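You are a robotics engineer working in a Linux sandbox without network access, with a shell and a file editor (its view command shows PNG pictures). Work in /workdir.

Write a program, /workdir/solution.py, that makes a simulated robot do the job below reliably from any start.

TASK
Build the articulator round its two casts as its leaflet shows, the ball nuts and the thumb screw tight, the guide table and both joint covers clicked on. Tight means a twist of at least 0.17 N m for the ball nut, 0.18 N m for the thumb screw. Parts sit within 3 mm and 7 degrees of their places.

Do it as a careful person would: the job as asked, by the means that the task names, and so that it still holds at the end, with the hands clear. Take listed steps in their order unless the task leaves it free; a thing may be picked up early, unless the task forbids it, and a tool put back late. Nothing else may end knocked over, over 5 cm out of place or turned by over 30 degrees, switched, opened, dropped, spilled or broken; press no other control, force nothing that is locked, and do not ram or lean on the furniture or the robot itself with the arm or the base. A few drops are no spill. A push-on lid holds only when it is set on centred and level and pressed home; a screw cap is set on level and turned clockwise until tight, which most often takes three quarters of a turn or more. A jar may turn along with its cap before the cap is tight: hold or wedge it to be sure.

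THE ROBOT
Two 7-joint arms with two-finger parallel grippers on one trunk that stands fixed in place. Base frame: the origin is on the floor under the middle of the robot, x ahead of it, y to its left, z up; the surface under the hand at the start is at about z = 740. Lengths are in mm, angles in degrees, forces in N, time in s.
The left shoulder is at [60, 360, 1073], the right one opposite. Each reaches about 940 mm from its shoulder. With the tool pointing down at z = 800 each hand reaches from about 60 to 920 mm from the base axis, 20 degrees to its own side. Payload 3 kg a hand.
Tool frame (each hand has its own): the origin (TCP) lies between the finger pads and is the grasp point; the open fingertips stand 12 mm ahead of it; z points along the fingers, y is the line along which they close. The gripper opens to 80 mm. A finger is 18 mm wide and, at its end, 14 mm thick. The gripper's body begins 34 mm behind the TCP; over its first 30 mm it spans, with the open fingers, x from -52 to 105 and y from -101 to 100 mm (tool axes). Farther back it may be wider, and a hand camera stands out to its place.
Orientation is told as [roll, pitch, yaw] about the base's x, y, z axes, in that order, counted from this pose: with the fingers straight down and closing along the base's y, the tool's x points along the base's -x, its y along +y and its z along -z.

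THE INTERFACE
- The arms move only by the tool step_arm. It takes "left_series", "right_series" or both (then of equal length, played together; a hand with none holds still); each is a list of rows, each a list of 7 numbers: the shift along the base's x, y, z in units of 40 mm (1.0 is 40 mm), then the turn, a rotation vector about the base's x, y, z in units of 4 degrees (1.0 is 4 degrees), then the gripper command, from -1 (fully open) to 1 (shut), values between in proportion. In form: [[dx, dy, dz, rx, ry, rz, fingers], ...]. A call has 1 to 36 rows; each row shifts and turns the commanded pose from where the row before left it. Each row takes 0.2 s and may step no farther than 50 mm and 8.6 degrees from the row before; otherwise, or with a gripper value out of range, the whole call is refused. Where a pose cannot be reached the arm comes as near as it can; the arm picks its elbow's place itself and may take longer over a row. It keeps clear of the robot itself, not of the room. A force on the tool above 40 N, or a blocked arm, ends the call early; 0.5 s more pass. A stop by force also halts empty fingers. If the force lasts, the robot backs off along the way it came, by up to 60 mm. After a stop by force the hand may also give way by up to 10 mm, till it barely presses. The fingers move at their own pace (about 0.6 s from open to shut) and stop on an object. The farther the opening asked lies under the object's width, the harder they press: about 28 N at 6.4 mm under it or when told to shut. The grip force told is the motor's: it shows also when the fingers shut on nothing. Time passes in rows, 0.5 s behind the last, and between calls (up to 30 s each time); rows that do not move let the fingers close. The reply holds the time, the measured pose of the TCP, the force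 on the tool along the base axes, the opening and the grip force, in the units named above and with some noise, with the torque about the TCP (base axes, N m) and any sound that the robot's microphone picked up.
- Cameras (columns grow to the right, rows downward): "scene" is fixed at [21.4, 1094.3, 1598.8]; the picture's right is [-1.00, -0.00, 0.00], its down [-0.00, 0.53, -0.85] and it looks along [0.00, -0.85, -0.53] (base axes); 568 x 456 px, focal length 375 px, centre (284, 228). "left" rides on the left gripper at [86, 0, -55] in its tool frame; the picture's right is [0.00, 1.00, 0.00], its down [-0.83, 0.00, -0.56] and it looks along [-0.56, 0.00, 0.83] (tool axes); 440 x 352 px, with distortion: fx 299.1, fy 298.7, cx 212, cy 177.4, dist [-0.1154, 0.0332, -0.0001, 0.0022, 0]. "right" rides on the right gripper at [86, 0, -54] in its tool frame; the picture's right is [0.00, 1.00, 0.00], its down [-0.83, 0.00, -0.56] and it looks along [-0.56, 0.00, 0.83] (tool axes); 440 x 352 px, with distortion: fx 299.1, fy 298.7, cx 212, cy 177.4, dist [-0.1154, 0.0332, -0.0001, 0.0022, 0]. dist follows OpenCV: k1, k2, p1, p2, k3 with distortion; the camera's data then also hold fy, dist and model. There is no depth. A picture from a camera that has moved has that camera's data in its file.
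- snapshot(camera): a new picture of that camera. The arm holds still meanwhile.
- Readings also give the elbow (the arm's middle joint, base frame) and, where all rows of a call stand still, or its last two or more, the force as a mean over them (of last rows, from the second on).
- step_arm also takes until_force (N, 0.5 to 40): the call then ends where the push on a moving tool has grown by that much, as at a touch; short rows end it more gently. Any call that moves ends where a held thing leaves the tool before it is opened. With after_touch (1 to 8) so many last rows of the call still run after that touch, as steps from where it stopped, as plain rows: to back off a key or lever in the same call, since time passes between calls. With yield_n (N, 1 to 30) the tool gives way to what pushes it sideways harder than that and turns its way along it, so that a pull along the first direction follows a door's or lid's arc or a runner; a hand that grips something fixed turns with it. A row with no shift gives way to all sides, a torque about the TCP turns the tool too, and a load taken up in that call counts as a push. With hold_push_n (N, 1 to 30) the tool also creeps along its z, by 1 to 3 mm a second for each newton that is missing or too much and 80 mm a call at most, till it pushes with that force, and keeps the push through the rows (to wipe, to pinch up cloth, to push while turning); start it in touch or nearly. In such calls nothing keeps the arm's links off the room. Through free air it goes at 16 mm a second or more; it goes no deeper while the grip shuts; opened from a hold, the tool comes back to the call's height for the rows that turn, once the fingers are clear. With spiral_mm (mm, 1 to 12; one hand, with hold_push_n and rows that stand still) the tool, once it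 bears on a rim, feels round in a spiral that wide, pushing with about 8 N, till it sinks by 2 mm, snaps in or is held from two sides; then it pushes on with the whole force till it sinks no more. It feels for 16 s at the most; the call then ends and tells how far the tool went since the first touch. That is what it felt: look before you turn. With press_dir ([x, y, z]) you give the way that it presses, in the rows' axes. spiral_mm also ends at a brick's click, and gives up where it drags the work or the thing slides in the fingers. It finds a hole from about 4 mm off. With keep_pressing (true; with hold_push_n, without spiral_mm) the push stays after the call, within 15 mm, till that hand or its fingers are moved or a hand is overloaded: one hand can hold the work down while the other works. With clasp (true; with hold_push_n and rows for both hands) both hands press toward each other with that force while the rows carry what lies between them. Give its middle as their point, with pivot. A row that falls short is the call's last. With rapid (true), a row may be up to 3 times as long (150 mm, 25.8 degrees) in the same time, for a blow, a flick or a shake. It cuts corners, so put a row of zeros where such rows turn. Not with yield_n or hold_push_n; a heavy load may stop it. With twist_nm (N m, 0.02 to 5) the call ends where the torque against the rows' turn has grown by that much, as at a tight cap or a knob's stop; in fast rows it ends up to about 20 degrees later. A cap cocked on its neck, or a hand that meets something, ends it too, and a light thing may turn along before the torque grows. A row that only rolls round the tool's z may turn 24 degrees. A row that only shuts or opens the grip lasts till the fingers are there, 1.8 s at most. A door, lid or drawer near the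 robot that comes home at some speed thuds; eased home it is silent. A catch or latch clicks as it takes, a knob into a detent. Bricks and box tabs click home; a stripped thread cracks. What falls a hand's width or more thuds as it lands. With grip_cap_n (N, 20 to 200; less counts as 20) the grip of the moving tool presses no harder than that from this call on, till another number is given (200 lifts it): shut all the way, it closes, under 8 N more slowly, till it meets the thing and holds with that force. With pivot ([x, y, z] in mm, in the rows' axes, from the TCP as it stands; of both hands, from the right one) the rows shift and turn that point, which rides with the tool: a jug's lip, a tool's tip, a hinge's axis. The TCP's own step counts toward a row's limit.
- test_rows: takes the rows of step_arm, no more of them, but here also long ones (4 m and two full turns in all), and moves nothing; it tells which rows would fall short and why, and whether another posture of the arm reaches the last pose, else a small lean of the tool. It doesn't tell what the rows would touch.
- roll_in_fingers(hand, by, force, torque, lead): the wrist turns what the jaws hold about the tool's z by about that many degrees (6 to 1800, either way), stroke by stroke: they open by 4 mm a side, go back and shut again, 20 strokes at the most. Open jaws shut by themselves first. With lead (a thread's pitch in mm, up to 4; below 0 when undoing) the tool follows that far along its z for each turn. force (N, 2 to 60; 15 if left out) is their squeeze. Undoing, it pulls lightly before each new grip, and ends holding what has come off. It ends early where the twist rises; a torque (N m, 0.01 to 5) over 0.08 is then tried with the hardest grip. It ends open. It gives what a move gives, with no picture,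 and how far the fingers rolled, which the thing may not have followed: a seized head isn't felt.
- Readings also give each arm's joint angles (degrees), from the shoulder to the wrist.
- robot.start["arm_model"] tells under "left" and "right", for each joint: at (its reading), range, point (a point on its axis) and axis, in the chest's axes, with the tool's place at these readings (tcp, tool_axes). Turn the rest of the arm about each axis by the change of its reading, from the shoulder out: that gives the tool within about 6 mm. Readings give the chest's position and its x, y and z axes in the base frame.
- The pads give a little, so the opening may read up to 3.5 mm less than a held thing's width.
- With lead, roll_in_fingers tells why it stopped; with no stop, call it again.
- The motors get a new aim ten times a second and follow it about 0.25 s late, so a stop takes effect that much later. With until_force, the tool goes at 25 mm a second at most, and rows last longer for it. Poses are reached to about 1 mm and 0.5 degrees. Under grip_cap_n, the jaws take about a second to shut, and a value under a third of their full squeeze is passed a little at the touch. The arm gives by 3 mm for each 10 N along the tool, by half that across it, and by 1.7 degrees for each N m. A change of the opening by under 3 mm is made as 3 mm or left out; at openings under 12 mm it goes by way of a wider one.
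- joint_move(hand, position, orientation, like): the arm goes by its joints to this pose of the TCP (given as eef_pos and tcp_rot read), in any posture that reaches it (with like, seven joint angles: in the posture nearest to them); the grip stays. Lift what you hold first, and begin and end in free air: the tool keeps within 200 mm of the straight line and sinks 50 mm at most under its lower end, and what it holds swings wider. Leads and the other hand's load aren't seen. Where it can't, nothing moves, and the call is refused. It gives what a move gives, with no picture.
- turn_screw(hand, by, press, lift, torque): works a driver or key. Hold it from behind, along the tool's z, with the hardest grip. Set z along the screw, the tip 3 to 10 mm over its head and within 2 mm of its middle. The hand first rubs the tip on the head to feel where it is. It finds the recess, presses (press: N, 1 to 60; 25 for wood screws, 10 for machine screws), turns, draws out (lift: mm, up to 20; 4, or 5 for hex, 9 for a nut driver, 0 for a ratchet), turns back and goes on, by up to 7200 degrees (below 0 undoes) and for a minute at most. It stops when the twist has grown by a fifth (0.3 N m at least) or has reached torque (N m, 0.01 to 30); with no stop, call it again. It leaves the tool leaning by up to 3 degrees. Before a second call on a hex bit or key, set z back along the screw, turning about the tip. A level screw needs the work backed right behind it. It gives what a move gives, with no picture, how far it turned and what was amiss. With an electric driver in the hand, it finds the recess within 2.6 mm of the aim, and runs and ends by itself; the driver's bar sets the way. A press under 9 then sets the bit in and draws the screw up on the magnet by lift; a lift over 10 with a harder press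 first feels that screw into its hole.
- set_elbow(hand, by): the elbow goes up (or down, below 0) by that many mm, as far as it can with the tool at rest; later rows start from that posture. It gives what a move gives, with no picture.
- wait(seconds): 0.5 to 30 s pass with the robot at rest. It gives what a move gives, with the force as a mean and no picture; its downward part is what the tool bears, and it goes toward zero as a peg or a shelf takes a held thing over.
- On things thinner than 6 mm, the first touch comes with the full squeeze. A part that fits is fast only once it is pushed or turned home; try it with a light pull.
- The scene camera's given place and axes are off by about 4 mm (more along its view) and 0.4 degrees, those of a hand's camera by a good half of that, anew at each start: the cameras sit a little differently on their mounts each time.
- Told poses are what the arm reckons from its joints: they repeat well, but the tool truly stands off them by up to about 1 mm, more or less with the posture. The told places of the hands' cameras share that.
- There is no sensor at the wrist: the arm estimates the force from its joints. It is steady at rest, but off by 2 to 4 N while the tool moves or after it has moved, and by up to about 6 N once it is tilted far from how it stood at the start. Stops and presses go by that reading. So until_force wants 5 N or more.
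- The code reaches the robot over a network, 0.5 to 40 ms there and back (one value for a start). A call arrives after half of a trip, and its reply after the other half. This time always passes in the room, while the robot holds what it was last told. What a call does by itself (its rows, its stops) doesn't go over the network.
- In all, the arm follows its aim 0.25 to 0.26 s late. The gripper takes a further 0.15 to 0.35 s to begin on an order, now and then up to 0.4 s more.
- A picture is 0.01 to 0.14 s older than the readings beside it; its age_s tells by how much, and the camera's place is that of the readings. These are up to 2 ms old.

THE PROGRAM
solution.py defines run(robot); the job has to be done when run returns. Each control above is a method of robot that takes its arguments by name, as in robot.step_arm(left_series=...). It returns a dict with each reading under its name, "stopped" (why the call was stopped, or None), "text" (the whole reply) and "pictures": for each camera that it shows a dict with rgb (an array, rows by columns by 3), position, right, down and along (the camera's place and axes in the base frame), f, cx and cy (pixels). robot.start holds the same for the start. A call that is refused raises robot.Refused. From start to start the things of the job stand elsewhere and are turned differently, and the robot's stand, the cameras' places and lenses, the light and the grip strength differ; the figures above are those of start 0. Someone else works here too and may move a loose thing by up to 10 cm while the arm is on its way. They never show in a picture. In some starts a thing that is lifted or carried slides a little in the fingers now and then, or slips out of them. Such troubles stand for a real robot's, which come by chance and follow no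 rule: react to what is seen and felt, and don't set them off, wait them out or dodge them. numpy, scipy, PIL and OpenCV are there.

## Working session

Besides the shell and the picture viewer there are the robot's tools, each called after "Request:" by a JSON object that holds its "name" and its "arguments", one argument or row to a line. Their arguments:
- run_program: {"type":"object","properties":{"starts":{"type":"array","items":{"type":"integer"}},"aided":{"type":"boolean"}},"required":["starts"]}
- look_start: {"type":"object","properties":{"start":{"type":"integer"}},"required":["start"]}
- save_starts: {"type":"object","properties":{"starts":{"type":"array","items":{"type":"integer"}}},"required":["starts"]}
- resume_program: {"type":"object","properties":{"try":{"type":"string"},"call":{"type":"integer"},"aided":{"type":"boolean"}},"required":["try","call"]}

Start 0 reads:
time: 0.0
left_eef_pos: [481.1, 60.4, 1038.4]
left_tcp_rot: [0.0, 0.1, -0.1]
left_ft_force: [0.0, 0.0, 0.0]
left_torque: [0.0, 0.0, 0.0]
left_grip_width: 80.0
left_gripper_force: 0.1
left_joint angles: [29.3, -3.2, 6.0, 127.4, 0.4, 55.9, 35.1]
left_elbow: [111.9, 321.2, 1393.0]
right_eef_pos: [515.5, -335.9, 1020.2]
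right_tcp_rot: [0.0, 0.0, 0.0]
right_ft_force: [0.0, 0.0, 0.0]
right_torque: [0.0, 0.0, 0.0]
right_grip_width: 80.0
right_gripper_force: 0.1
right_joint angles: [0.7, -12.0, 2.2, 140.1, 0.6, 51.9, 2.6]
right_elbow: [75.0, -357.0, 1399.1]
chest position: [-0.1, -0.0, 1073.1]
chest axes: [[1.0, -0.0002, 0.0], [0.0002, 1.0, 0.0], [0.0, 0.0, 1.0]]
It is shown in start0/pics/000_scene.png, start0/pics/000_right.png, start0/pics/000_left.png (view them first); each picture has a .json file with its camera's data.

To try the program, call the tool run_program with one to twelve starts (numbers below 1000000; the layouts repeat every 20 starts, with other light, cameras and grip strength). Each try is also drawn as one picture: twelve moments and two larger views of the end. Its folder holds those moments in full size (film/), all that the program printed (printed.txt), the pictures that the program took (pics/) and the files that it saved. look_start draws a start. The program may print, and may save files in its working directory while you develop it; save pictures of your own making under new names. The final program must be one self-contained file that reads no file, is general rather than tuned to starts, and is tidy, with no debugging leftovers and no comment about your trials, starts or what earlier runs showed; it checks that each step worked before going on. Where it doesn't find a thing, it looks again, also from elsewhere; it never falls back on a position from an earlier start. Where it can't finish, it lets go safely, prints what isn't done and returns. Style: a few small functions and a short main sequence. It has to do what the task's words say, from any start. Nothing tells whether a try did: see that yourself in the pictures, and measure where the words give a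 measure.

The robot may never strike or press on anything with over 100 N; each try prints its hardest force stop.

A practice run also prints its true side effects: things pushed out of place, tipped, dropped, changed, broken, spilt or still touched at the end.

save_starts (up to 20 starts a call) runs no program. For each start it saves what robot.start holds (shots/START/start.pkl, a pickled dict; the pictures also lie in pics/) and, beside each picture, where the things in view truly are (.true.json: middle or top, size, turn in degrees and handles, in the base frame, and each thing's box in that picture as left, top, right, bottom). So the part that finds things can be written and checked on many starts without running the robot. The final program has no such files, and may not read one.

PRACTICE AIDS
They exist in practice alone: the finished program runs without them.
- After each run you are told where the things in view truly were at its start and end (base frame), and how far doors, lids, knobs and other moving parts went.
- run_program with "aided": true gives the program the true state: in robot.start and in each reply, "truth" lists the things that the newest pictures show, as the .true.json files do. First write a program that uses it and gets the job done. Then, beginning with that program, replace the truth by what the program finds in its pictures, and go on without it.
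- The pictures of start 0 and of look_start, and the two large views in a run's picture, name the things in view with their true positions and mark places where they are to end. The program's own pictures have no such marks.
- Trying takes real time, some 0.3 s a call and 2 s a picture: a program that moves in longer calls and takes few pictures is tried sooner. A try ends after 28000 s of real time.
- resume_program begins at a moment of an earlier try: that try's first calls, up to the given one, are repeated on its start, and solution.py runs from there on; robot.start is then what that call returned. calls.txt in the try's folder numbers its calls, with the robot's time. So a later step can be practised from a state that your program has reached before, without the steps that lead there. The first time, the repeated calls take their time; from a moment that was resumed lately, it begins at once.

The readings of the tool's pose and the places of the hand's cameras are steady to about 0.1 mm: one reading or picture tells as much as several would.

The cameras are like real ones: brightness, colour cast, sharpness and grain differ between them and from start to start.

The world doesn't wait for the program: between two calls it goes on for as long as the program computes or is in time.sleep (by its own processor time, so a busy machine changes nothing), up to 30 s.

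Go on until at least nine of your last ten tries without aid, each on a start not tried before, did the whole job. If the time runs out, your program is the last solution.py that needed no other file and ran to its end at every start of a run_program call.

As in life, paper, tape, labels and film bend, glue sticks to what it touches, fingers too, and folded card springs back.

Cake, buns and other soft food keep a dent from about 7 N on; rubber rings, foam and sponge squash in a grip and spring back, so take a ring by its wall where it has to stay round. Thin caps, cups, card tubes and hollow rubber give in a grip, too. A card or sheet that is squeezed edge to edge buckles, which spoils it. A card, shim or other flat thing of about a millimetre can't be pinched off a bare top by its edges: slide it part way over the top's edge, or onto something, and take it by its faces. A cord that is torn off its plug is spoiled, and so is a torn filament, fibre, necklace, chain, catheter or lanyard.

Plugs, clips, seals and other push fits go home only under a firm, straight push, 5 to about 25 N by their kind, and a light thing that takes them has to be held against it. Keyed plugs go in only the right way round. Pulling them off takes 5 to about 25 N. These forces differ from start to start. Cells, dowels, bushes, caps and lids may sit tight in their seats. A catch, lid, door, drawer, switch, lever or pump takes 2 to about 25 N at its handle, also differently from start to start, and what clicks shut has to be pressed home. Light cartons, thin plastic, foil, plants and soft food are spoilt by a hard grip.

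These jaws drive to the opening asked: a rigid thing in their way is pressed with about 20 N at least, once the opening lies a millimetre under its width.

```bash
cd /workdir; ls -laR . | head -50; cat start0/pics/*.json; nproc; free -g; python3 -V
```

```text
.:
total 16
drwxr-xr-x  4 agent agent 4096 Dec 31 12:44 .
drwxr-xr-x 22 root  root  4096 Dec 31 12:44 ..
drwxr-xr-x  2 agent agent 4096 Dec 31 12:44 pics
drwxr-xr-x  3 agent agent 4096 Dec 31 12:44 start0

./pics:
total 8
drwxr-xr-x 2 agent agent 4096 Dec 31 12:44 .
drwxr-xr-x 4 agent agent 4096 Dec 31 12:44 ..

./start0:
total 12
drwxr-xr-x 3 agent agent 4096 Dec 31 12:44 .
drwxr-xr-x 4 agent agent 4096 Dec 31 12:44 ..
drwxr-xr-x 2 agent agent 4096 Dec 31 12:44 pics

./start0/pics:
total 864
drwxr-xr-x 2 agent agent   4096 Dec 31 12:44 .
drwxr-xr-x 3 agent agent   4096 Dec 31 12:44 ..
-rw-r--r-- 1 agent agent    272 Jan  1  1970 000_left.json
-rw-r--r-- 1 agent agent 223480 Jan  1  1970 000_left.png
-rw-r--r-- 1 agent agent    274 Jan  1  1970 000_right.json
-rw-r--r-- 1 agent agent 215941 Jan  1  1970 000_right.png
-rw-r--r-- 1 agent agent    194 Jan  1  1970 000_scene.json
-rw-r--r-- 1 agent agent 419948 Jan  1  1970 000_scene.png
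{"position": [395.9, 59.8, 1092.8], "right": [0.0015, 1.0, 0.0002], "down": [0.8268, -0.0014, 0.5625], "along": [0.5625, -0.0007, -0.8268], "f": 299.1, "cx": 212.0, "cy": 177.4, "fy": 298.7, "dist": [-0.1154, 0.0332, -0.0001, 0.0022, 0], "model": "radial", "age_s": 0.024}{"position": [429.9, -335.5, 1075.9], "right": [0.0009, 1.0, -0.0006], "down": [0.8258, -0.0003, 0.5639], "along": [0.5639, -0.001, -0.8258], "f": 299.1, "cx": 212.0, "cy": 177.4, "fy": 298.7, "dist": [-0.1154, 0.0332, -0.0001, 0.0022, 0], "model": "radial", "age_s": 0.044}{"position": [21.4, 1094.3, 1598.8], "right": [-1.0, -0.0017, 0.0], "down": [-0.0009, 0.5308, -0.8475], "along": [0.0014, -0.8475, -0.5308], "f": 374.6, "cx": 284.0, "cy": 228.0, "age_s": 0.039}2
               total        used        free      shared  buff/cache   available
Mem:               3           0           3           0           0           3
Swap:              0           0           0
Python 3.13.15
```

View /workdir/start0/pics/000_scene.png

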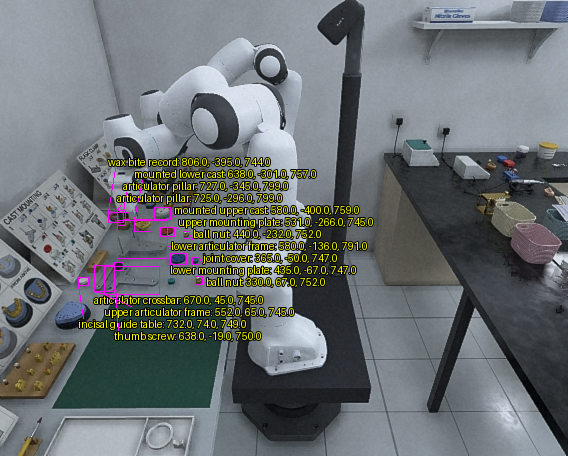

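View /workdir/start0/pics/000_right.png

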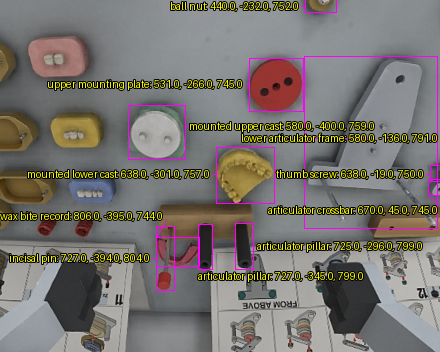

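View /workdir/start0/pics/000_left.png

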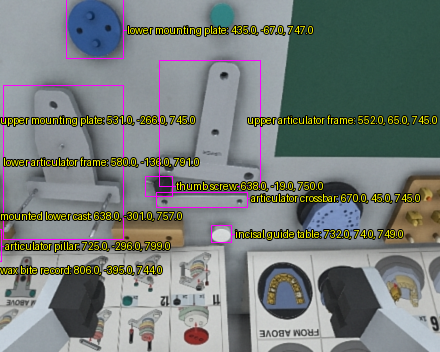

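Request:
{"name": "save_starts", "arguments": {
  "starts": [0,1,2,3,4,5,6,7,8,9,10,11,12,13,14,15,16,17,18,19]
}}

```text
shots/0: start.pkl, pics/000_scene.true.json, pics/000_right.true.json, pics/000_left.true.json
shots/1: start.pkl, pics/000_scene.true.json, pics/000_right.true.json, pics/000_left.true.json
shots/2: start.pkl, pics/000_scene.true.json, pics/000_right.true.json, pics/000_left.true.json
shots/3: start.pkl, pics/000_scene.true.json, pics/000_right.true.json, pics/000_left.true.json
shots/4: start.pkl, pics/000_scene.true.json, pics/000_right.true.json, pics/000_left.true.json
shots/5: start.pkl, pics/000_scene.true.json, pics/000_right.true.json, pics/000_left.true.json
shots/6: start.pkl, pics/000_scene.true.json, pics/000_right.true.json, pics/000_left.true.json
shots/7: start.pkl, pics/000_scene.true.json, pics/000_right.true.json, pics/000_left.true.json
shots/8: start.pkl, pics/000_scene.true.json, pics/000_right.true.json, pics/000_left.true.json
shots/9: start.pkl, pics/000_scene.true.json, pics/000_right.true.json, pics/000_left.true.json
shots/10: start.pkl, pics/000_scene.true.json, pics/000_right.true.json, pics/000_left.true.json
shots/11: start.pkl, pics/000_scene.true.json, pics/000_right.true.json, pics/000_left.true.json
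shots/12: start.pkl, pics/000_scene.true.json, pics/000_right.true.json, pics/000_left.true.json
shots/13: start.pkl, pics/000_scene.true.json, pics/000_right.true.json, pics/000_left.true.json
shots/14: start.pkl, pics/000_scene.true.json, pics/000_right.true.json, pics/000_left.true.json
shots/15: start.pkl, pics/000_scene.true.json, pics/000_right.true.json, pics/000_left.true.json
shots/16: start.pkl, pics/000_scene.true.json, pics/000_right.true.json, pics/000_left.true.json
shots/17: start.pkl, pics/000_scene.true.json, pics/000_right.true.json, pics/000_left.true.json
shots/18: start.pkl, pics/000_scene.true.json, pics/000_right.true.json, pics/000_left.true.json
shots/19: start.pkl, pics/000_scene.true.json, pics/000_right.true.json, pics/000_left.true.json
```

Request:
{"name": "look_start", "arguments": {
  "start": 1
}}

```text
time: 0.0
left_eef_pos: [539.4, 405.4, 1038.9]
left_tcp_rot: [0.0, 0.0, 0.0]
left_ft_force: [0.0, 0.0, 0.0]
left_torque: [0.0, 0.0, 0.0]
left_grip_width: 79.9
left_gripper_force: 0.1
left_joint angles: [-6.7, -9.1, 1.2, 134.0, 0.2, 55.1, -5.6]
left_elbow: [91.9, 361.9, 1398.1]
right_eef_pos: [511.3, -96.4, 1057.1]
right_tcp_rot: [0.1, -0.1, -0.2]
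right_ft_force: [0.0, 0.0, 0.0]
right_torque: [0.0, 0.0, 0.0]
right_grip_width: 79.9
right_gripper_force: 0.0
right_joint angles: [25.2, -3.4, 5.0, 124.8, 0.4, 58.5, 30.2]
right_elbow: [113.7, -327.2, 1393.1]
chest position: [-0.1, 0.0, 1073.1]
chest axes: [[1.0, -0.0002, 0.0], [0.0002, 1.0, 0.0], [0.0, 0.0, 1.0]]
pictures: runs/002_start1/pics/000_scene.png, runs/002_start1/pics/000_right.png, runs/002_start1/pics/000_left.png
```

```bash
cd /workdir; ls shots/0 shots/0/pics; cat shots/0/pics/000_scene.true.json; echo; cat shots/0/pics/000_right.true.json; echo; cat shots/0/pics/000_left.true.json; python3 -c "
import pickle
d=pickle.load(open('shots/0/start.pkl','rb'))
for k,v in d.items():
    if k!='pictures': print(k,v)
print({k:{a:b for a,b in v.items() if a!='rgb'} for k,v in d['pictures'].items()})
"; pip list 2>/dev/null
```

```text
shots/0:
pics
start.pkl

shots/0/pics:
000_left.json
000_left.png
000_left.true.json
000_right.json
000_right.png
000_right.true.json
000_scene.json
000_scene.png
000_scene.true.json
{"time_s": 0.0, "things": [{"name": "lower articulator frame", "centre": [580.0, -136.0, 791.0], "size": [138.0, 165.0, 102.0], "yaw": -94.0, "tilt": 0, "foot_top_z": [740.0, 842.0], "box": [117, 220, 167, 258]}, {"name": "articulator pillar", "centre": [725.0, -296.0, 799.0], "size": [18.0, 18.0, 66.0], "yaw": -88.0, "tilt": 0, "foot_top_z": [766.0, 832.0], "box": [117, 210, 125, 225]}, {"name": "articulator pillar", "centre": [727.0, -345.0, 799.0], "size": [18.0, 18.0, 66.0], "yaw": -88.0, "tilt": 0, "foot_top_z": [766.0, 832.0], "box": [123, 212, 129, 219]}, {"name": "articulator crossbar", "centre": [670.0, 45.0, 745.0], "size": [134.0, 22.0, 10.0], "yaw": -90.0, "tilt": 0, "foot_top_z": [740.0, 750.0], "box": [94, 265, 114, 291]}, {"name": "lower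 mounting plate", "centre": [435.0, -67.0, 747.0], "size": [58.0, 58.0, 14.0], "yaw": -177.0, "tilt": 0, "foot_top_z": [740.0, 754.0], "box": [170, 253, 186, 264]}, {"name": "mounted lower cast", "centre": [638.0, -301.0, 757.0], "size": [67.0, 59.0, 34.0], "yaw": -43.0, "tilt": 0, "foot_top_z": [740.0, 774.0], "box": [134, 219, 151, 231]}, {"name": "wax bite record", "centre": [806.0, -395.0, 744.0], "size": [70.0, 54.0, 9.0], "yaw": 76.0, "tilt": 0, "foot_top_z": [740.0, 749.0], "box": [108, 212, 123, 222]}, {"name": "mounted upper cast", "centre": [580.0, -400.0, 759.0], "size": [67.0, 59.0, 38.0], "yaw": -100.0, "tilt": 0, "foot_top_z": [740.0, 778.0], "box": [154, 207, 170, 219]}, {"name": "upper mounting plate", "centre": [531.0, -266.0, 745.0], "size": [58.0, 58.0, 9.0], "yaw": -64.0, "tilt": 0, "foot_top_z": [740.0, 749.0], "box": [160, 227, 174, 236]}, {"name": "upper articulator frame", "centre": [552.0, 65.0, 745.0], "size": [138.0, 161.0, 10.0], "yaw": -98.0, "tilt": 0, "foot_top_z": [740.0, 750.0], "box": [104, 266, 159, 294]}, {"name": "incisal pin", "centre": [727.0, -394.0, 804.0], "size": [15.0, 15.0, 120.0], "yaw": -88.0, "tilt": 1, "foot_top_z": [744.0, 864.0]}, {"name": "ball nut", "centre": [330.0, 67.0, 752.0], "size": [25.0, 25.0, 24.0], "yaw": -117.0, "tilt": 0, "foot_top_z": [740.0, 764.0], "box": [195, 276, 202, 284]}, {"name": "ball nut", "centre": [440.0, -232.0, 752.0], "size": [25.0, 25.0, 24.0], "yaw": 10.0, "tilt": 0, "foot_top_z": [740.0, 764.0], "box": [183, 231, 189, 238]}, {"name": "incisal guide table", "centre": [732.0, 74.0, 749.0], "size": [30.0, 30.0, 19.0], "yaw": 179.0, "tilt": 0, "foot_top_z": [740.0, 759.0], "box": [78, 277, 88, 285]}, {"name": "thumb screw", "centre": [638.0, -19.0, 750.0], "size": [28.0, 28.0, 36.0], "yaw":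 -21.0, "tilt": 64, "foot_top_z": [724.0, 775.0], "box": [114, 262, 123, 270]}, {"name": "joint cover", "centre": [365.0, -50.0, 747.0], "size": [25.0, 25.0, 14.0], "yaw": 88.0, "tilt": 0, "foot_top_z": [740.0, 754.0], "box": [192, 257, 199, 264]}]}
{"time_s": 0.0, "things": [{"name": "lower articulator frame", "centre": [580.0, -136.0, 791.0], "size": [138.0, 165.0, 102.0], "yaw": -94.0, "tilt": 0, "foot_top_z": [740.0, 842.0], "box": [304, 56, 437, 228]}, {"name": "articulator pillar", "centre": [725.0, -296.0, 799.0], "size": [18.0, 18.0, 66.0], "yaw": -88.0, "tilt": 0, "foot_top_z": [766.0, 832.0], "box": [235, 223, 253, 269]}, {"name": "articulator pillar", "centre": [727.0, -345.0, 799.0], "size": [18.0, 18.0, 66.0], "yaw": -88.0, "tilt": 0, "foot_top_z": [766.0, 832.0], "box": [198, 224, 212, 269]}, {"name": "articulator crossbar", "centre": [670.0, 45.0, 745.0], "size": [134.0, 22.0, 10.0], "yaw": -90.0, "tilt": 0, "foot_top_z": [740.0, 750.0], "box": [428, 179, 448, 195]}, {"name": "lower mounting plate", "centre": [435.0, -67.0, 747.0], "size": [58.0, 58.0, 14.0], "yaw": -177.0, "tilt": 0, "foot_top_z": [740.0, 754.0]}, {"name": "mounted lower cast", "centre": [638.0, -301.0, 757.0], "size": [67.0, 59.0, 34.0], "yaw": -43.0, "tilt": 0, "foot_top_z": [740.0, 774.0], "box": [216, 147, 274, 203]}, {"name": "wax bite record", "centre": [806.0, -395.0, 744.0], "size": [70.0, 54.0, 9.0], "yaw": 76.0, "tilt": 0, "foot_top_z": [740.0, 749.0], "box": [156, 237, 199, 266]}, {"name": "mounted upper cast", "centre": [580.0, -400.0, 759.0], "size": [67.0, 59.0, 38.0], "yaw": -100.0, "tilt": 0, "foot_top_z": [740.0, 778.0], "box": [128, 105, 185, 159]}, {"name": "upper mounting plate", "centre": [531.0, -266.0, 745.0], "size": [58.0, 58.0, 9.0], "yaw": -64.0, "tilt": 0, "foot_top_z":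 [740.0, 749.0], "box": [249, 58, 303, 111]}, {"name": "upper articulator frame", "centre": [552.0, 65.0, 745.0], "size": [138.0, 161.0, 10.0], "yaw": -98.0, "tilt": 0, "foot_top_z": [740.0, 750.0]}, {"name": "incisal pin", "centre": [727.0, -394.0, 804.0], "size": [15.0, 15.0, 120.0], "yaw": -88.0, "tilt": 1, "foot_top_z": [744.0, 864.0], "box": [156, 226, 174, 290]}, {"name": "ball nut", "centre": [330.0, 67.0, 752.0], "size": [25.0, 25.0, 24.0], "yaw": -117.0, "tilt": 0, "foot_top_z": [740.0, 764.0]}, {"name": "ball nut", "centre": [440.0, -232.0, 752.0], "size": [25.0, 25.0, 24.0], "yaw": 10.0, "tilt": 0, "foot_top_z": [740.0, 764.0], "box": [305, -12, 336, 12]}, {"name": "incisal guide table", "centre": [732.0, 74.0, 749.0], "size": [30.0, 30.0, 19.0], "yaw": 179.0, "tilt": 0, "foot_top_z": [740.0, 759.0]}, {"name": "thumb screw", "centre": [638.0, -19.0, 750.0], "size": [28.0, 28.0, 36.0], "yaw": -21.0, "tilt": 64, "foot_top_z": [724.0, 775.0], "box": [430, 165, 448, 181]}, {"name": "joint cover", "centre": [365.0, -50.0, 747.0], "size": [25.0, 25.0, 14.0], "yaw": 88.0, "tilt": 0, "foot_top_z": [740.0, 754.0]}]}
{"time_s": 0.0, "things": [{"name": "lower articulator frame", "centre": [580.0, -136.0, 791.0], "size": [138.0, 165.0, 102.0], "yaw": -94.0, "tilt": 0, "foot_top_z": [740.0, 842.0], "box": [3, 85, 123, 239]}, {"name": "articulator pillar", "centre": [725.0, -296.0, 799.0], "size": [18.0, 18.0, 66.0], "yaw": -88.0, "tilt": 0, "foot_top_z": [766.0, 832.0], "box": [-21, 229, 1, 261]}, {"name": "articulator pillar", "centre": [727.0, -345.0, 799.0], "size": [18.0, 18.0, 66.0], "yaw": -88.0, "tilt": 0, "foot_top_z": [766.0, 832.0]}, {"name": "articulator crossbar", "centre": [670.0, 45.0, 745.0], "size": [134.0, 22.0, 10.0], "yaw": -90.0, "tilt": 0, "foot_top_z":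 [740.0, 750.0], "box": [156, 192, 247, 207]}, {"name": "lower mounting plate", "centre": [435.0, -67.0, 747.0], "size": [58.0, 58.0, 14.0], "yaw": -177.0, "tilt": 0, "foot_top_z": [740.0, 754.0], "box": [66, -2, 123, 58]}, {"name": "mounted lower cast", "centre": [638.0, -301.0, 757.0], "size": [67.0, 59.0, 34.0], "yaw": -43.0, "tilt": 0, "foot_top_z": [740.0, 774.0], "box": [-21, 167, -2, 211]}, {"name": "wax bite record", "centre": [806.0, -395.0, 744.0], "size": [70.0, 54.0, 9.0], "yaw": 76.0, "tilt": 0, "foot_top_z": [740.0, 749.0], "box": [-20, 251, -11, 266]}, {"name": "mounted upper cast", "centre": [580.0, -400.0, 759.0], "size": [67.0, 59.0, 38.0], "yaw": -100.0, "tilt": 0, "foot_top_z": [740.0, 778.0]}, {"name": "upper mounting plate", "centre": [531.0, -266.0, 745.0], "size": [58.0, 58.0, 9.0], "yaw": -64.0, "tilt": 0, "foot_top_z": [740.0, 749.0], "box": [-21, 103, -11, 134]}, {"name": "upper articulator frame", "centre": [552.0, 65.0, 745.0], "size": [138.0, 161.0, 10.0], "yaw": -98.0, "tilt": 0, "foot_top_z": [740.0, 750.0], "box": [159, 60, 260, 186]}, {"name": "incisal pin", "centre": [727.0, -394.0, 804.0], "size": [15.0, 15.0, 120.0], "yaw": -88.0, "tilt": 1, "foot_top_z": [744.0, 864.0]}, {"name": "ball nut", "centre": [330.0, 67.0, 752.0], "size": [25.0, 25.0, 24.0], "yaw": -117.0, "tilt": 0, "foot_top_z": [740.0, 764.0]}, {"name": "ball nut", "centre": [440.0, -232.0, 752.0], "size": [25.0, 25.0, 24.0], "yaw": 10.0, "tilt": 0, "foot_top_z": [740.0, 764.0]}, {"name": "incisal guide table", "centre": [732.0, 74.0, 749.0], "size": [30.0, 30.0, 19.0], "yaw": 179.0, "tilt": 0, "foot_top_z": [740.0, 759.0], "box": [211, 225, 231, 242]}, {"name": "thumb screw", "centre": [638.0, -19.0, 750.0], "size": [28.0, 28.0, 36.0], "yaw": -21.0, "tilt": 64, "foot_top_z":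 [724.0, 775.0], "box": [145, 176, 172, 196]}, {"name": "joint cover", "centre": [365.0, -50.0, 747.0], "size": [25.0, 25.0, 14.0], "yaw": 88.0, "tilt": 0, "foot_top_z": [740.0, 754.0]}]}stopped None
text time: 0.0
left_eef_pos: [481.1, 60.4, 1038.4]
left_tcp_rot: [0.0, 0.1, -0.1]
left_ft_force: [0.0, 0.0, 0.0]
left_torque: [0.0, 0.0, 0.0]
left_grip_width: 80.0
left_gripper_force: 0.1
left_joint angles: [29.3, -3.2, 6.0, 127.4, 0.4, 55.9, 35.1]
left_elbow: [111.9, 321.2, 1393.0]
right_eef_pos: [515.5, -335.9, 1020.2]
right_tcp_rot: [0.0, 0.0, 0.0]
right_ft_force: [0.0, 0.0, 0.0]
right_torque: [0.0, 0.0, 0.0]
right_grip_width: 80.0
right_gripper_force: 0.1
right_joint angles: [0.7, -12.0, 2.2, 140.1, 0.6, 51.9, 2.6]
right_elbow: [75.0, -357.0, 1399.1]
chest position: [-0.1, -0.0, 1073.1]
chest axes: [[1.0, -0.0002, 0.0], [0.0002, 1.0, 0.0], [0.0, 0.0, 1.0]]
time 0.0
left_eef_pos [481.1, 60.4, 1038.4]
left_tcp_rot [0.0, 0.1, -0.1]
left_ft_force [0.0, 0.0, 0.0]
left_torque [0.0, 0.0, 0.0]
left_grip_width 80.0
left_gripper_force 0.1
left_joint angles [29.3, -3.2, 6.0, 127.4, 0.4, 55.9, 35.1]
left_elbow [111.9, 321.2, 1393.0]
right_eef_pos [515.5, -335.9, 1020.2]
right_tcp_rot [0.0, 0.0, 0.0]
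right_ft_force [0.0, 0.0, 0.0]
right_torque [0.0, 0.0, 0.0]
right_grip_width 80.0
right_gripper_force 0.1
right_joint angles [0.7, -12.0, 2.2, 140.1, 0.6, 51.9, 2.6]
right_elbow [75.0, -357.0, 1399.1]
chest position [-0.1, -0.0, 1073.1]
chest axes [[1.0, -0.0002, 0.0], [0.0002, 1.0, 0.0], [0.0, 0.0, 1.0]]
arm_model {'left': {'at': [29.32, -3.18, 6.05, 127.37, 0.41, 55.86, 35.07], 'range': [[-164.0, 164.0], [-99.0, 99.0], [-164.0, 164.0], [6.0, 174.0], [-164.0, 164.0], [-33.0, 179.0], [-209.0, 119.0]], 'point': [[60.0, 360.0, 0.0], [60.0, 360.0, 0.0], [44.7, 368.6, 315.5], [111.9, 320.9, 320.1], [409.2, 111.0, 172.4], [409.2, 111.0, 172.4], [481.1, 60.4, 65.3]], 'axis': [[0.0, 0.0, -1.0], [0.4897, 0.8719, 0.0], [0.0484, -0.0272, -0.9985], [0.5787, 0.8155, 0.0059], [-0.6764, 0.4759, 0.5621], [0.5754, 0.8178, 0.0], [0.001, -0.0007, 1.0]], 'slides': [False, False, False, False, False, False, False], 'tcp': [481.0, 60.5, -34.7], 'tool_axes': [[-1.0, 0.0011, 0.001], [0.0011, 1.0, 0.0007], [-0.001, 0.0007, -1.0]]}, 'right': {'at': [0.75, -12.04, 2.24, 140.1, 0.59, 51.9, 2.6], 'range': [[-164.0, 164.0], [-99.0, 99.0], [-164.0, 164.0], [6.0, 174.0], [-164.0, 164.0], [-33.0, 179.0], [-209.0, 119.0]], 'point': [[60.0, -360.0, 0.0], [60.0, -360.0, 0.0], [-5.9, -360.9, 309.1], [74.7, -356.6, 326.2], [427.5, -339.9, 154.4], [427.5, -339.9, 154.4], [515.4, -335.9, 47.4]], 'axis': [[0.0, 0.0, 1.0], [-0.013, 0.9999, 0.0], [-0.2085, -0.0027, 0.978], [-0.0513, 0.9987, -0.0082], [0.7864, 0.0354, -0.6167], [-0.0449, 0.999, 0.0], [0.0004, 0.0, -1.0]], 'slides': [False, False, False, False, False, False, False], 'tcp': [515.4, -335.9, -52.6], 'tool_axes': [[-1.0, 0.0005, -0.0004], [0.0005, 1.0, 0.0], [0.0004, 0.0, -1.0]]}}
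{'scene': {'position': array([  21.4, 1094.3, 1598.8]), 'right': array([-1.    , -0.0017,  0.    ]), 'down': array([-0.0009,  0.5308, -0.8475]), 'along': array([ 0.0014, -0.8475, -0.5308]), 'f': 374.6, 'cx': 284.0, 'cy': 228.0, 'age_s': 0.039}, 'right': {'position': array([ 429.9, -335.5, 1075.9]), 'right': array([ 9.e-04,  1.e+00, -6.e-04]), 'down': array([ 8.258e-01, -3.000e-04,  5.639e-01]), 'along': array([ 0.5639, -0.001 , -0.8258]), 'f': 299.1, 'cx': 212.0, 'cy': 177.4, 'fy': 298.7, 'dist': array([-1.154e-01,  3.320e-02, -1.000e-04,  2.200e-03,  0.000e+00]), 'model': 'radial', 'age_s': 0.044}, 'left': {'position': array([ 395.9,   59.8, 1092.8]), 'right': array([1.5e-03, 1.0e+00, 2.0e-04]), 'down': array([ 0.8268, -0.0014,  0.5625]), 'along': array([ 5.625e-01, -7.000e-04, -8.268e-01]), 'f': 299.1, 'cx': 212.0, 'cy': 177.4, 'fy': 298.7, 'dist': array([-1.154e-01,  3.320e-02, -1.000e-04,  2.200e-03,  0.000e+00]), 'model': 'radial', 'age_s': 0.024}}
```

View /workdir/runs/002_start1/pics/000_scene.png

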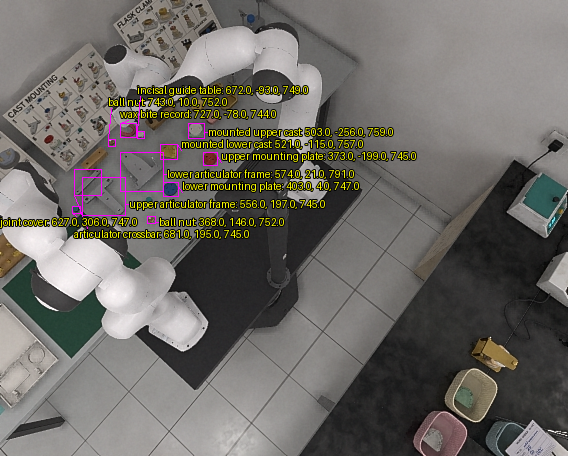

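View /workdir/runs/002_start1/pics/000_left.png

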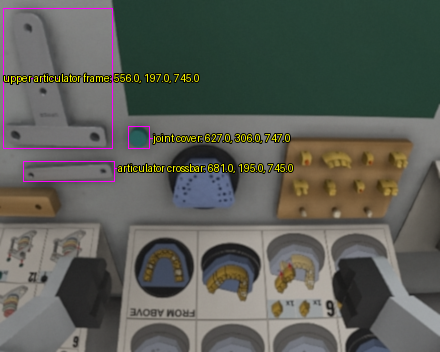

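View /workdir/runs/002_start1/pics/000_right.png

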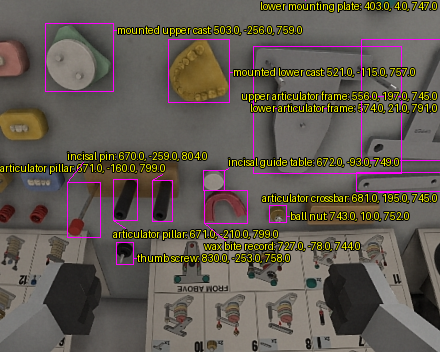

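```bash
cd /workdir; cat > tab.py <<'E'
import json,collections
D=collections.defaultdict(list)
for s in range(20):
    t=json.load(open(f'shots/{s}/pics/000_scene.true.json'))
    if set(t)-{'time_s','things'}: print(t.keys())
    for th in t['things']:
        D[th['name']].append((s,th))
for n,l in D.items():
    print('==',n,len(l))
    print('; '.join(f"{s}:{[int(c) for c in th['centre']]} y{th['yaw']:.0f}"+(f" t{th['tilt']}" if th['tilt'] else '') for s,th in l))
    print(set(tuple(th['size']) for s,th in l), set(k for s,th in l for k in th))
E
python3 tab.py; python3 -c "
import cv2,scipy,numpy,PIL;print(cv2.__version__,scipy.__version__,numpy.__version__)
import pkgutil;print([m.name for m in pkgutil.iter_modules() if 'site-packages' in str(m.module_finder)])"; which gcc g++ cc
```

```text
== lower articulator frame 20
0:[580, -136, 791] y-94; 1:[574, 21, 791] y88; 2:[579, -75, 791] y-91; 3:[573, -76, 791] y-86; 4:[581, -52, 791] y-94; 5:[687, -75, 791] y-89; 6:[573, -103, 791] y-92; 7:[581, -39, 791] y-88; 8:[578, 10, 791] y-90; 9:[577, -204, 791] y-82; 10:[601, -70, 791] y-87; 11:[576, -93, 791] y-83; 12:[572, -176, 791] y-94; 13:[672, 4, 791] y-85; 14:[668, -34, 791] y-90; 15:[643, -119, 791] y-89; 16:[608, -165, 791] y-89; 17:[628, -142, 791] y-72; 18:[629, -159, 791] y94; 19:[677, -121, 791] y-88
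{(138.0, 165.0, 102.0)} {'tilt', 'size', 'box', 'foot_top_z', 'name', 'centre', 'yaw'}
== articulator pillar 40
0:[725, -296, 799] y-88; 0:[727, -345, 799] y-88; 1:[671, -160, 799] y-91; 1:[671, -210, 799] y-91; 2:[717, -224, 799] y-105; 2:[704, -272, 799] y-105; 3:[731, -237, 799] y-90; 3:[731, -287, 799] y-90; 4:[680, -227, 799] y-94; 4:[677, -277, 799] y-94; 5:[815, -268, 799] y-97; 5:[810, -318, 799] y-97; 6:[721, -284, 799] y-80; 6:[730, -334, 799] y-80; 7:[719, -206, 799] y-91; 7:[718, -256, 799] y-91; 8:[725, -170, 799] y-90; 8:[725, -220, 799] y-90; 9:[725, -386, 799] y-89; 9:[726, -436, 799] y-89; 10:[714, -250, 799] y-88; 10:[716, -300, 799] y-88; 11:[731, -269, 799] y-99; 11:[723, -319, 799] y-99; 12:[701, -383, 799] y-91; 12:[700, -433, 799] y-91; 13:[822, -150, 799] y-90; 13:[822, -200, 799] y-90; 14:[837, -212, 799] y-89; 14:[837, -262, 799] y-89; 15:[759, -327, 799] y-83; 15:[765, -377, 799] y-83; 16:[718, -387, 799] y-91; 16:[717, -437, 799] y-91; 17:[764, -323, 799] y-84; 17:[769, -373, 799] y-84; 18:[766, -309, 799] y-84; 18:[771, -359, 799] y-84; 19:[840, -344, 799] y-88; 19:[841, -394, 799] y-88
{(18.0, 18.0, 66.0)} {'tilt', 'size', 'box', 'foot_top_z', 'name', 'centre', 'yaw'}
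== articulator crossbar 20
0:[670, 45, 745] y-90; 1:[681, 195, 745] y-87; 2:[641, 124, 745] y-91; 3:[659, 88, 745] y-94; 4:[661, 125, 745] y-87; 5:[770, 95, 745] y-90; 6:[659, 149, 745] y-93; 7:[671, 166, 745] y-88; 8:[672, 225, 745] y-91; 9:[672, 3, 745] y-92; 10:[667, 96, 745] y-85; 11:[674, 104, 745] y-90; 12:[676, -11, 745] y-87; 13:[776, 194, 745] y-89; 14:[770, 145, 745] y-90; 15:[719, 68, 745] y-92; 16:[670, -5, 745] y-90; 17:[720, 45, 745] y-90; 18:[710, 83, 745] y-88; 19:[773, 39, 745] y-86
{(134.0, 22.0, 10.0)} {'tilt', 'size', 'box', 'foot_top_z', 'name', 'centre', 'yaw'}
== lower mounting plate 19
0:[435, -67, 747] y-177; 1:[403, 4, 747] y25; 2:[391, -161, 747] y122; 3:[616, -311, 747] y50; 4:[727, -106, 747] y-133; 5:[543, -188, 747] y-47; 6:[446, -314, 747] y145; 7:[361, -41, 747] y118; 8:[393, -47, 747] y-34; 9:[315, -389, 747] y170; 10:[397, -222, 747] y-28; 11:[589, -235, 747] y-68; 12:[498, -323, 747] y-57; 13:[595, -172, 747] y-87; 14:[517, -153, 747] y1; 16:[372, -296, 747] y125; 17:[656, -314, 747] y139; 18:[477, -302, 747] y-154; 19:[675, -265, 747] y-11
{(58.0, 58.0, 14.0)} {'tilt', 'size', 'box', 'foot_top_z', 'name', 'centre', 'yaw'}
== mounted lower cast 20
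0:[638, -301, 757] y-43; 1:[521, -115, 757] y27; 2:[320, -299, 757] y149; 3:[612, -205, 757] y103; 4:[585, -194, 757] y-74; 5:[706, -210, 757] y149; 6:[634, -233, 757] y-93; 7:[501, -204, 757] y32; 8:[558, -120, 757] y99; 9:[614, -334, 757] y-9; 10:[638, -260, 757] y-77; 11:[364, -79, 757] y-88; 12:[599, -313, 757] y91; 13:[681, -140, 757] y-95; 14:[537, 51, 757] y96; 15:[669, -249, 757] y112; 16:[562, -331, 757] y-91; 17:[470, -170, 757] y94; 18:[677, -303, 757] y160; 19:[516, -114, 757] y-87
{(67.0, 59.0, 34.0)} {'tilt', 'size', 'box', 'foot_top_z', 'name', 'centre', 'yaw'}
== wax bite record 20
0:[806, -395, 744] y76; 1:[727, -78, 744] y-77; 2:[714, -139, 744] y76; 3:[709, -159, 744] y-84; 4:[430, 10, 744] y138; 5:[830, -175, 744] y-168; 6:[724, -184, 744] y-80; 7:[713, -131, 744] y-84; 8:[714, -23, 744] y-119; 9:[419, -256, 744] y133; 10:[463, -79, 744] y-2; 11:[729, -182, 744] y-89; 12:[727, -208, 744] y-155; 13:[822, -58, 744] y-93; 14:[657, -187, 744] y-136; 15:[775, -227, 744] y-83; 16:[731, -311, 744] y-89; 17:[777, -230, 744] y-89; 18:[767, -195, 744] y-100; 19:[820, -248, 744] y168
{(70.0, 54.0, 9.0)} {'tilt', 'size', 'box', 'foot_top_z', 'name', 'centre', 'yaw'}
== mounted upper cast 18
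0:[580, -400, 759] y-100; 1:[503, -256, 759] y42; 2:[587, -199, 759] y-93; 4:[571, -293, 759] y-97; 5:[695, -339, 759] y-85; 6:[584, -327, 759] y-78; 8:[567, -260, 759] y17; 9:[623, -453, 759] y-54; 10:[525, -363, 759] y-32; 11:[556, -340, 759] y81; 12:[532, -459, 759] y-10; 13:[682, -229, 759] y-94; 14:[730, -292, 759] y-78; 15:[643, -374, 759] y173; 16:[393, -191, 759] y149; 17:[353, -275, 759] y-161; 18:[651, -408, 759] y111; 19:[641, -408, 759] y108
{(67.0, 59.0, 38.0)} {'tilt', 'size', 'box', 'foot_top_z', 'name', 'centre', 'yaw'}
== upper mounting plate 20
0:[531, -266, 745] y-64; 1:[373, -199, 745] y-167; 2:[445, -267, 745] y30; 3:[463, -254, 745] y74; 4:[481, -297, 745] y-141; 5:[520, -304, 745] y105; 6:[373, -162, 745] y-83; 7:[619, -212, 745] y-137; 8:[447, -231, 745] y-49; 9:[517, -385, 745] y1; 10:[386, -323, 745] y108; 11:[440, -277, 745] y-144; 12:[358, -314, 745] y-143; 13:[484, -173, 745] y84; 14:[489, -251, 745] y92; 15:[555, -354, 745] y90; 16:[483, -447, 745] y-23; 17:[518, -311, 745] y-71; 18:[447, -413, 745] y-139; 19:[746, -377, 745] y-37
{(58.0, 58.0, 9.0)} {'tilt', 'size', 'box', 'foot_top_z', 'name', 'centre', 'yaw'}
== upper articulator frame 20
0:[552, 65, 745] y-98; 1:[556, 197, 745] y-92; 2:[531, 102, 745] y-92; 3:[542, 158, 745] y176; 4:[541, 161, 745] y-90; 5:[652, 127, 745] y-96; 6:[537, 79, 745] y86; 7:[551, 143, 745] y-92; 8:[540, 238, 745] y-76; 9:[489, 99, 745] y161; 10:[548, 97, 745] y-91; 11:[555, 106, 745] y-86; 12:[547, -10, 745] y-90; 13:[603, 232, 745] y-52; 14:[647, 185, 745] y-92; 15:[603, 57, 745] y-87; 16:[548, -10, 745] y-90; 17:[594, 69, 745] y-79; 18:[575, 23, 745] y94; 19:[648, 40, 745] y-90
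{(138.0, 161.0, 10.0)} {'tilt', 'size', 'box', 'foot_top_z', 'name', 'centre', 'yaw'}
== incisal pin 20
0:[727, -394, 804] y-88 t1; 1:[670, -259, 804] y-91 t1; 2:[691, -319, 804] y-105 t1; 3:[730, -336, 804] y-90 t1; 4:[673, -325, 804] y-94 t1; 5:[804, -366, 804] y-97 t1; 6:[738, -382, 804] y-80 t1; 7:[717, -304, 804] y-91 t1; 8:[725, -269, 804] y-90 t1; 9:[727, -485, 804] y-89 t1; 10:[717, -349, 804] y-88 t1; 11:[715, -367, 804] y-99 t1; 12:[699, -481, 804] y-91 t1; 13:[822, -249, 804] y-90 t1; 14:[838, -311, 804] y-90 t1; 15:[771, -425, 804] y-83 t1; 16:[715, -486, 804] y-91 t1; 17:[774, -421, 804] y-84 t1; 18:[776, -407, 804] y-84 t1; 19:[842, -443, 804] y-88 t1
{(15.0, 15.0, 120.0)} {'tilt', 'size', 'box', 'foot_top_z', 'name', 'centre', 'yaw'}
== ball nut 37
0:[330, 67, 752] y-117; 0:[440, -232, 752] y10; 1:[368, 146, 752] y-20; 1:[743, 10, 752] y173; 2:[410, -44, 752] y-25; 2:[386, 88, 752] y131; 3:[751, 176, 752] y-134; 4:[281, 144, 752] y43; 4:[437, -89, 752] y-42; 5:[393, 18, 752] y-53; 5:[479, 26, 752] y101; 6:[408, -29, 752] y-48; 7:[347, 178, 752] y3; 7:[349, 87, 752] y176; 8:[703, -108, 752] y-79; 9:[441, -108, 752] y7; 9:[371, -140, 752] y-165; 10:[371, 63, 752] y138; 10:[429, 4, 752] y87; 11:[425, 27, 752] y88; 11:[392, 112, 752] y154; 12:[406, 84, 752] y10; 12:[689, -310, 752] y71; 13:[523, 24, 752] y-116; 13:[584, -241, 752] y-102; 14:[844, 202, 752] y-32; 14:[809, -70, 752] y55; 15:[474, 110, 752] y-162; 15:[516, -63, 752] y3; 16:[722, 45, 752] y15; 16:[470, -226, 752] y-99; 17:[344, -28, 752] y64; 17:[497, -79, 752] y-11; 18:[801, 82, 752] y-90; 18:[562, -269, 752] y175; 19:[832, 110, 752] y77; 19:[570, -237, 752] y-99
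{(25.0, 25.0, 24.0)} {'tilt', 'size', 'box', 'foot_top_z', 'name', 'centre', 'yaw'}
== incisal guide table 20
0:[732, 74, 749] y179; 1:[672, -93, 749] y-89; 2:[440, -107, 749] y36; 3:[731, -184, 755] y140; 4:[692, 188, 749] y-126; 5:[831, -103, 749] y-139; 6:[645, 22, 749] y-105; 7:[726, -103, 755] y-41; 8:[631, 270, 749] y-120; 9:[555, -57, 749] y145; 10:[452, -138, 749] y111; 11:[535, 143, 749] y99; 12:[690, 70, 749] y75; 13:[771, 195, 759] y-57; 14:[744, 109, 749] y-44; 15:[759, -139, 749] y177; 16:[658, -333, 749] y133; 17:[773, 93, 749] y155; 18:[440, -71, 749] y-64; 19:[648, 50, 760] y-27
{(30.0, 30.0, 19.0)} {'tilt', 'size', 'box', 'foot_top_z', 'name', 'centre', 'yaw'}
== thumb screw 20
0:[638, -19, 750] y-21 t64; 1:[830, -253, 758] y0 t180; 2:[419, 150, 758] y-179 t180; 3:[403, 90, 758] y138 t180; 4:[768, 130, 758] y-33 t180; 5:[833, 220, 758] y93 t180; 6:[722, -116, 758] y-81 t180; 7:[583, 191, 758] y96 t180; 8:[475, 281, 758] y-10 t180; 9:[610, -119, 758] y-87 t180; 10:[542, 69, 764] y-1 t93; 11:[732, -137, 758] y-71 t180; 12:[553, 143, 758] y-175 t180; 13:[782, -192, 758] y-35 t180; 14:[720, 226, 764] y133 t94; 15:[469, -192, 758] y-147 t180; 16:[631, -450, 758] y-51 t180; 17:[458, -67, 758] y-93 t180; 18:[576, 128, 758] y-16 t180; 19:[870, -159, 758] y-7 t180
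{(28.0, 28.0, 36.0)} {'tilt', 'size', 'box', 'foot_top_z', 'name', 'centre', 'yaw'}
== joint cover 22
0:[365, -50, 747] y88; 1:[627, 306, 747] y-119; 2:[703, 141, 747] y167; 3:[724, -82, 747] y-116; 4:[403, 123, 747] y119; 5:[401, 84, 747] y95; 6:[724, 152, 747] y-159; 6:[417, 39, 747] y138; 7:[479, 230, 747] y-83; 8:[603, 115, 747] y109; 9:[722, 86, 747] y97; 10:[756, 111, 747] y19; 11:[747, 180, 747] y146; 12:[371, 10, 747] y-132; 13:[823, 250, 747] y-119; 14:[811, 147, 747] y3; 15:[485, -1, 747] y101; 15:[790, 80, 747] y132; 16:[384, 8, 747] y138; 17:[776, -138, 747] y-72; 18:[493, -134, 747] y-43; 19:[452, 20, 747] y-111
{(25.0, 25.0, 14.0)} {'tilt', 'size', 'box', 'foot_top_z', 'name', 'centre', 'yaw'}
== pillar rack 3
3:[731, -287, 763] y-90; 7:[718, -256, 763] y-91; 8:[725, -220, 763] y-90
{(132.0, 48.0, 46.0)} {'tilt', 'size', 'box', 'foot_top_z', 'name', 'centre', 'yaw'}
== bridge mould 1
3:[582, -400, 753] y-90
{(58.0, 38.0, 26.0)} {'tilt', 'size', 'box', 'foot_top_z', 'name', 'centre', 'yaw'}
4.12.0 1.16.1 2.3.5
['OpenGL', 'PIL', 'absl', 'etils', 'fsspec', 'glfw', 'importlib_resources', 'mujoco', 'numpy', 'scipy', 'typing_extensions', 'zipp']which: no gcc in (/usr/local/sbin:/usr/local/bin:/usr/sbin:/usr/bin:/sbin:/bin)
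which: no g++ in (/usr/local/sbin:/usr/local/bin:/usr/sbin:/usr/bin:/sbin:/bin)
which: no cc in (/usr/local/sbin:/usr/local/bin:/usr/sbin:/usr/bin:/sbin:/bin)
```

```bash
cd /workdir; mkdir -p v; python3 -c "
import cv2,numpy as np
a=cv2.imread('shots/0/pics/000_scene.png')[100:456,0:260]
b=cv2.imread('shots/1/pics/000_scene.png')[0:356,0:260]
cv2.imwrite('v/a.png',cv2.resize(np.hstack([a,b]),None,fx=3,fy=3,interpolation=cv2.INTER_CUBIC))
ims=[cv2.imread(f'shots/{s}/pics/000_scene.png') for s in range(20)]
ims=[cv2.resize(i,None,fx=0.7,fy=0.7,interpolation=cv2.INTER_AREA) for i in ims]
print(set(i.shape for i in ims))
cv2.imwrite('v/b.png',np.vstack([np.hstack(ims[i*5:i*5+5]) for i in range(4)]))
"
```

```text
{(319, 398, 3)}
```

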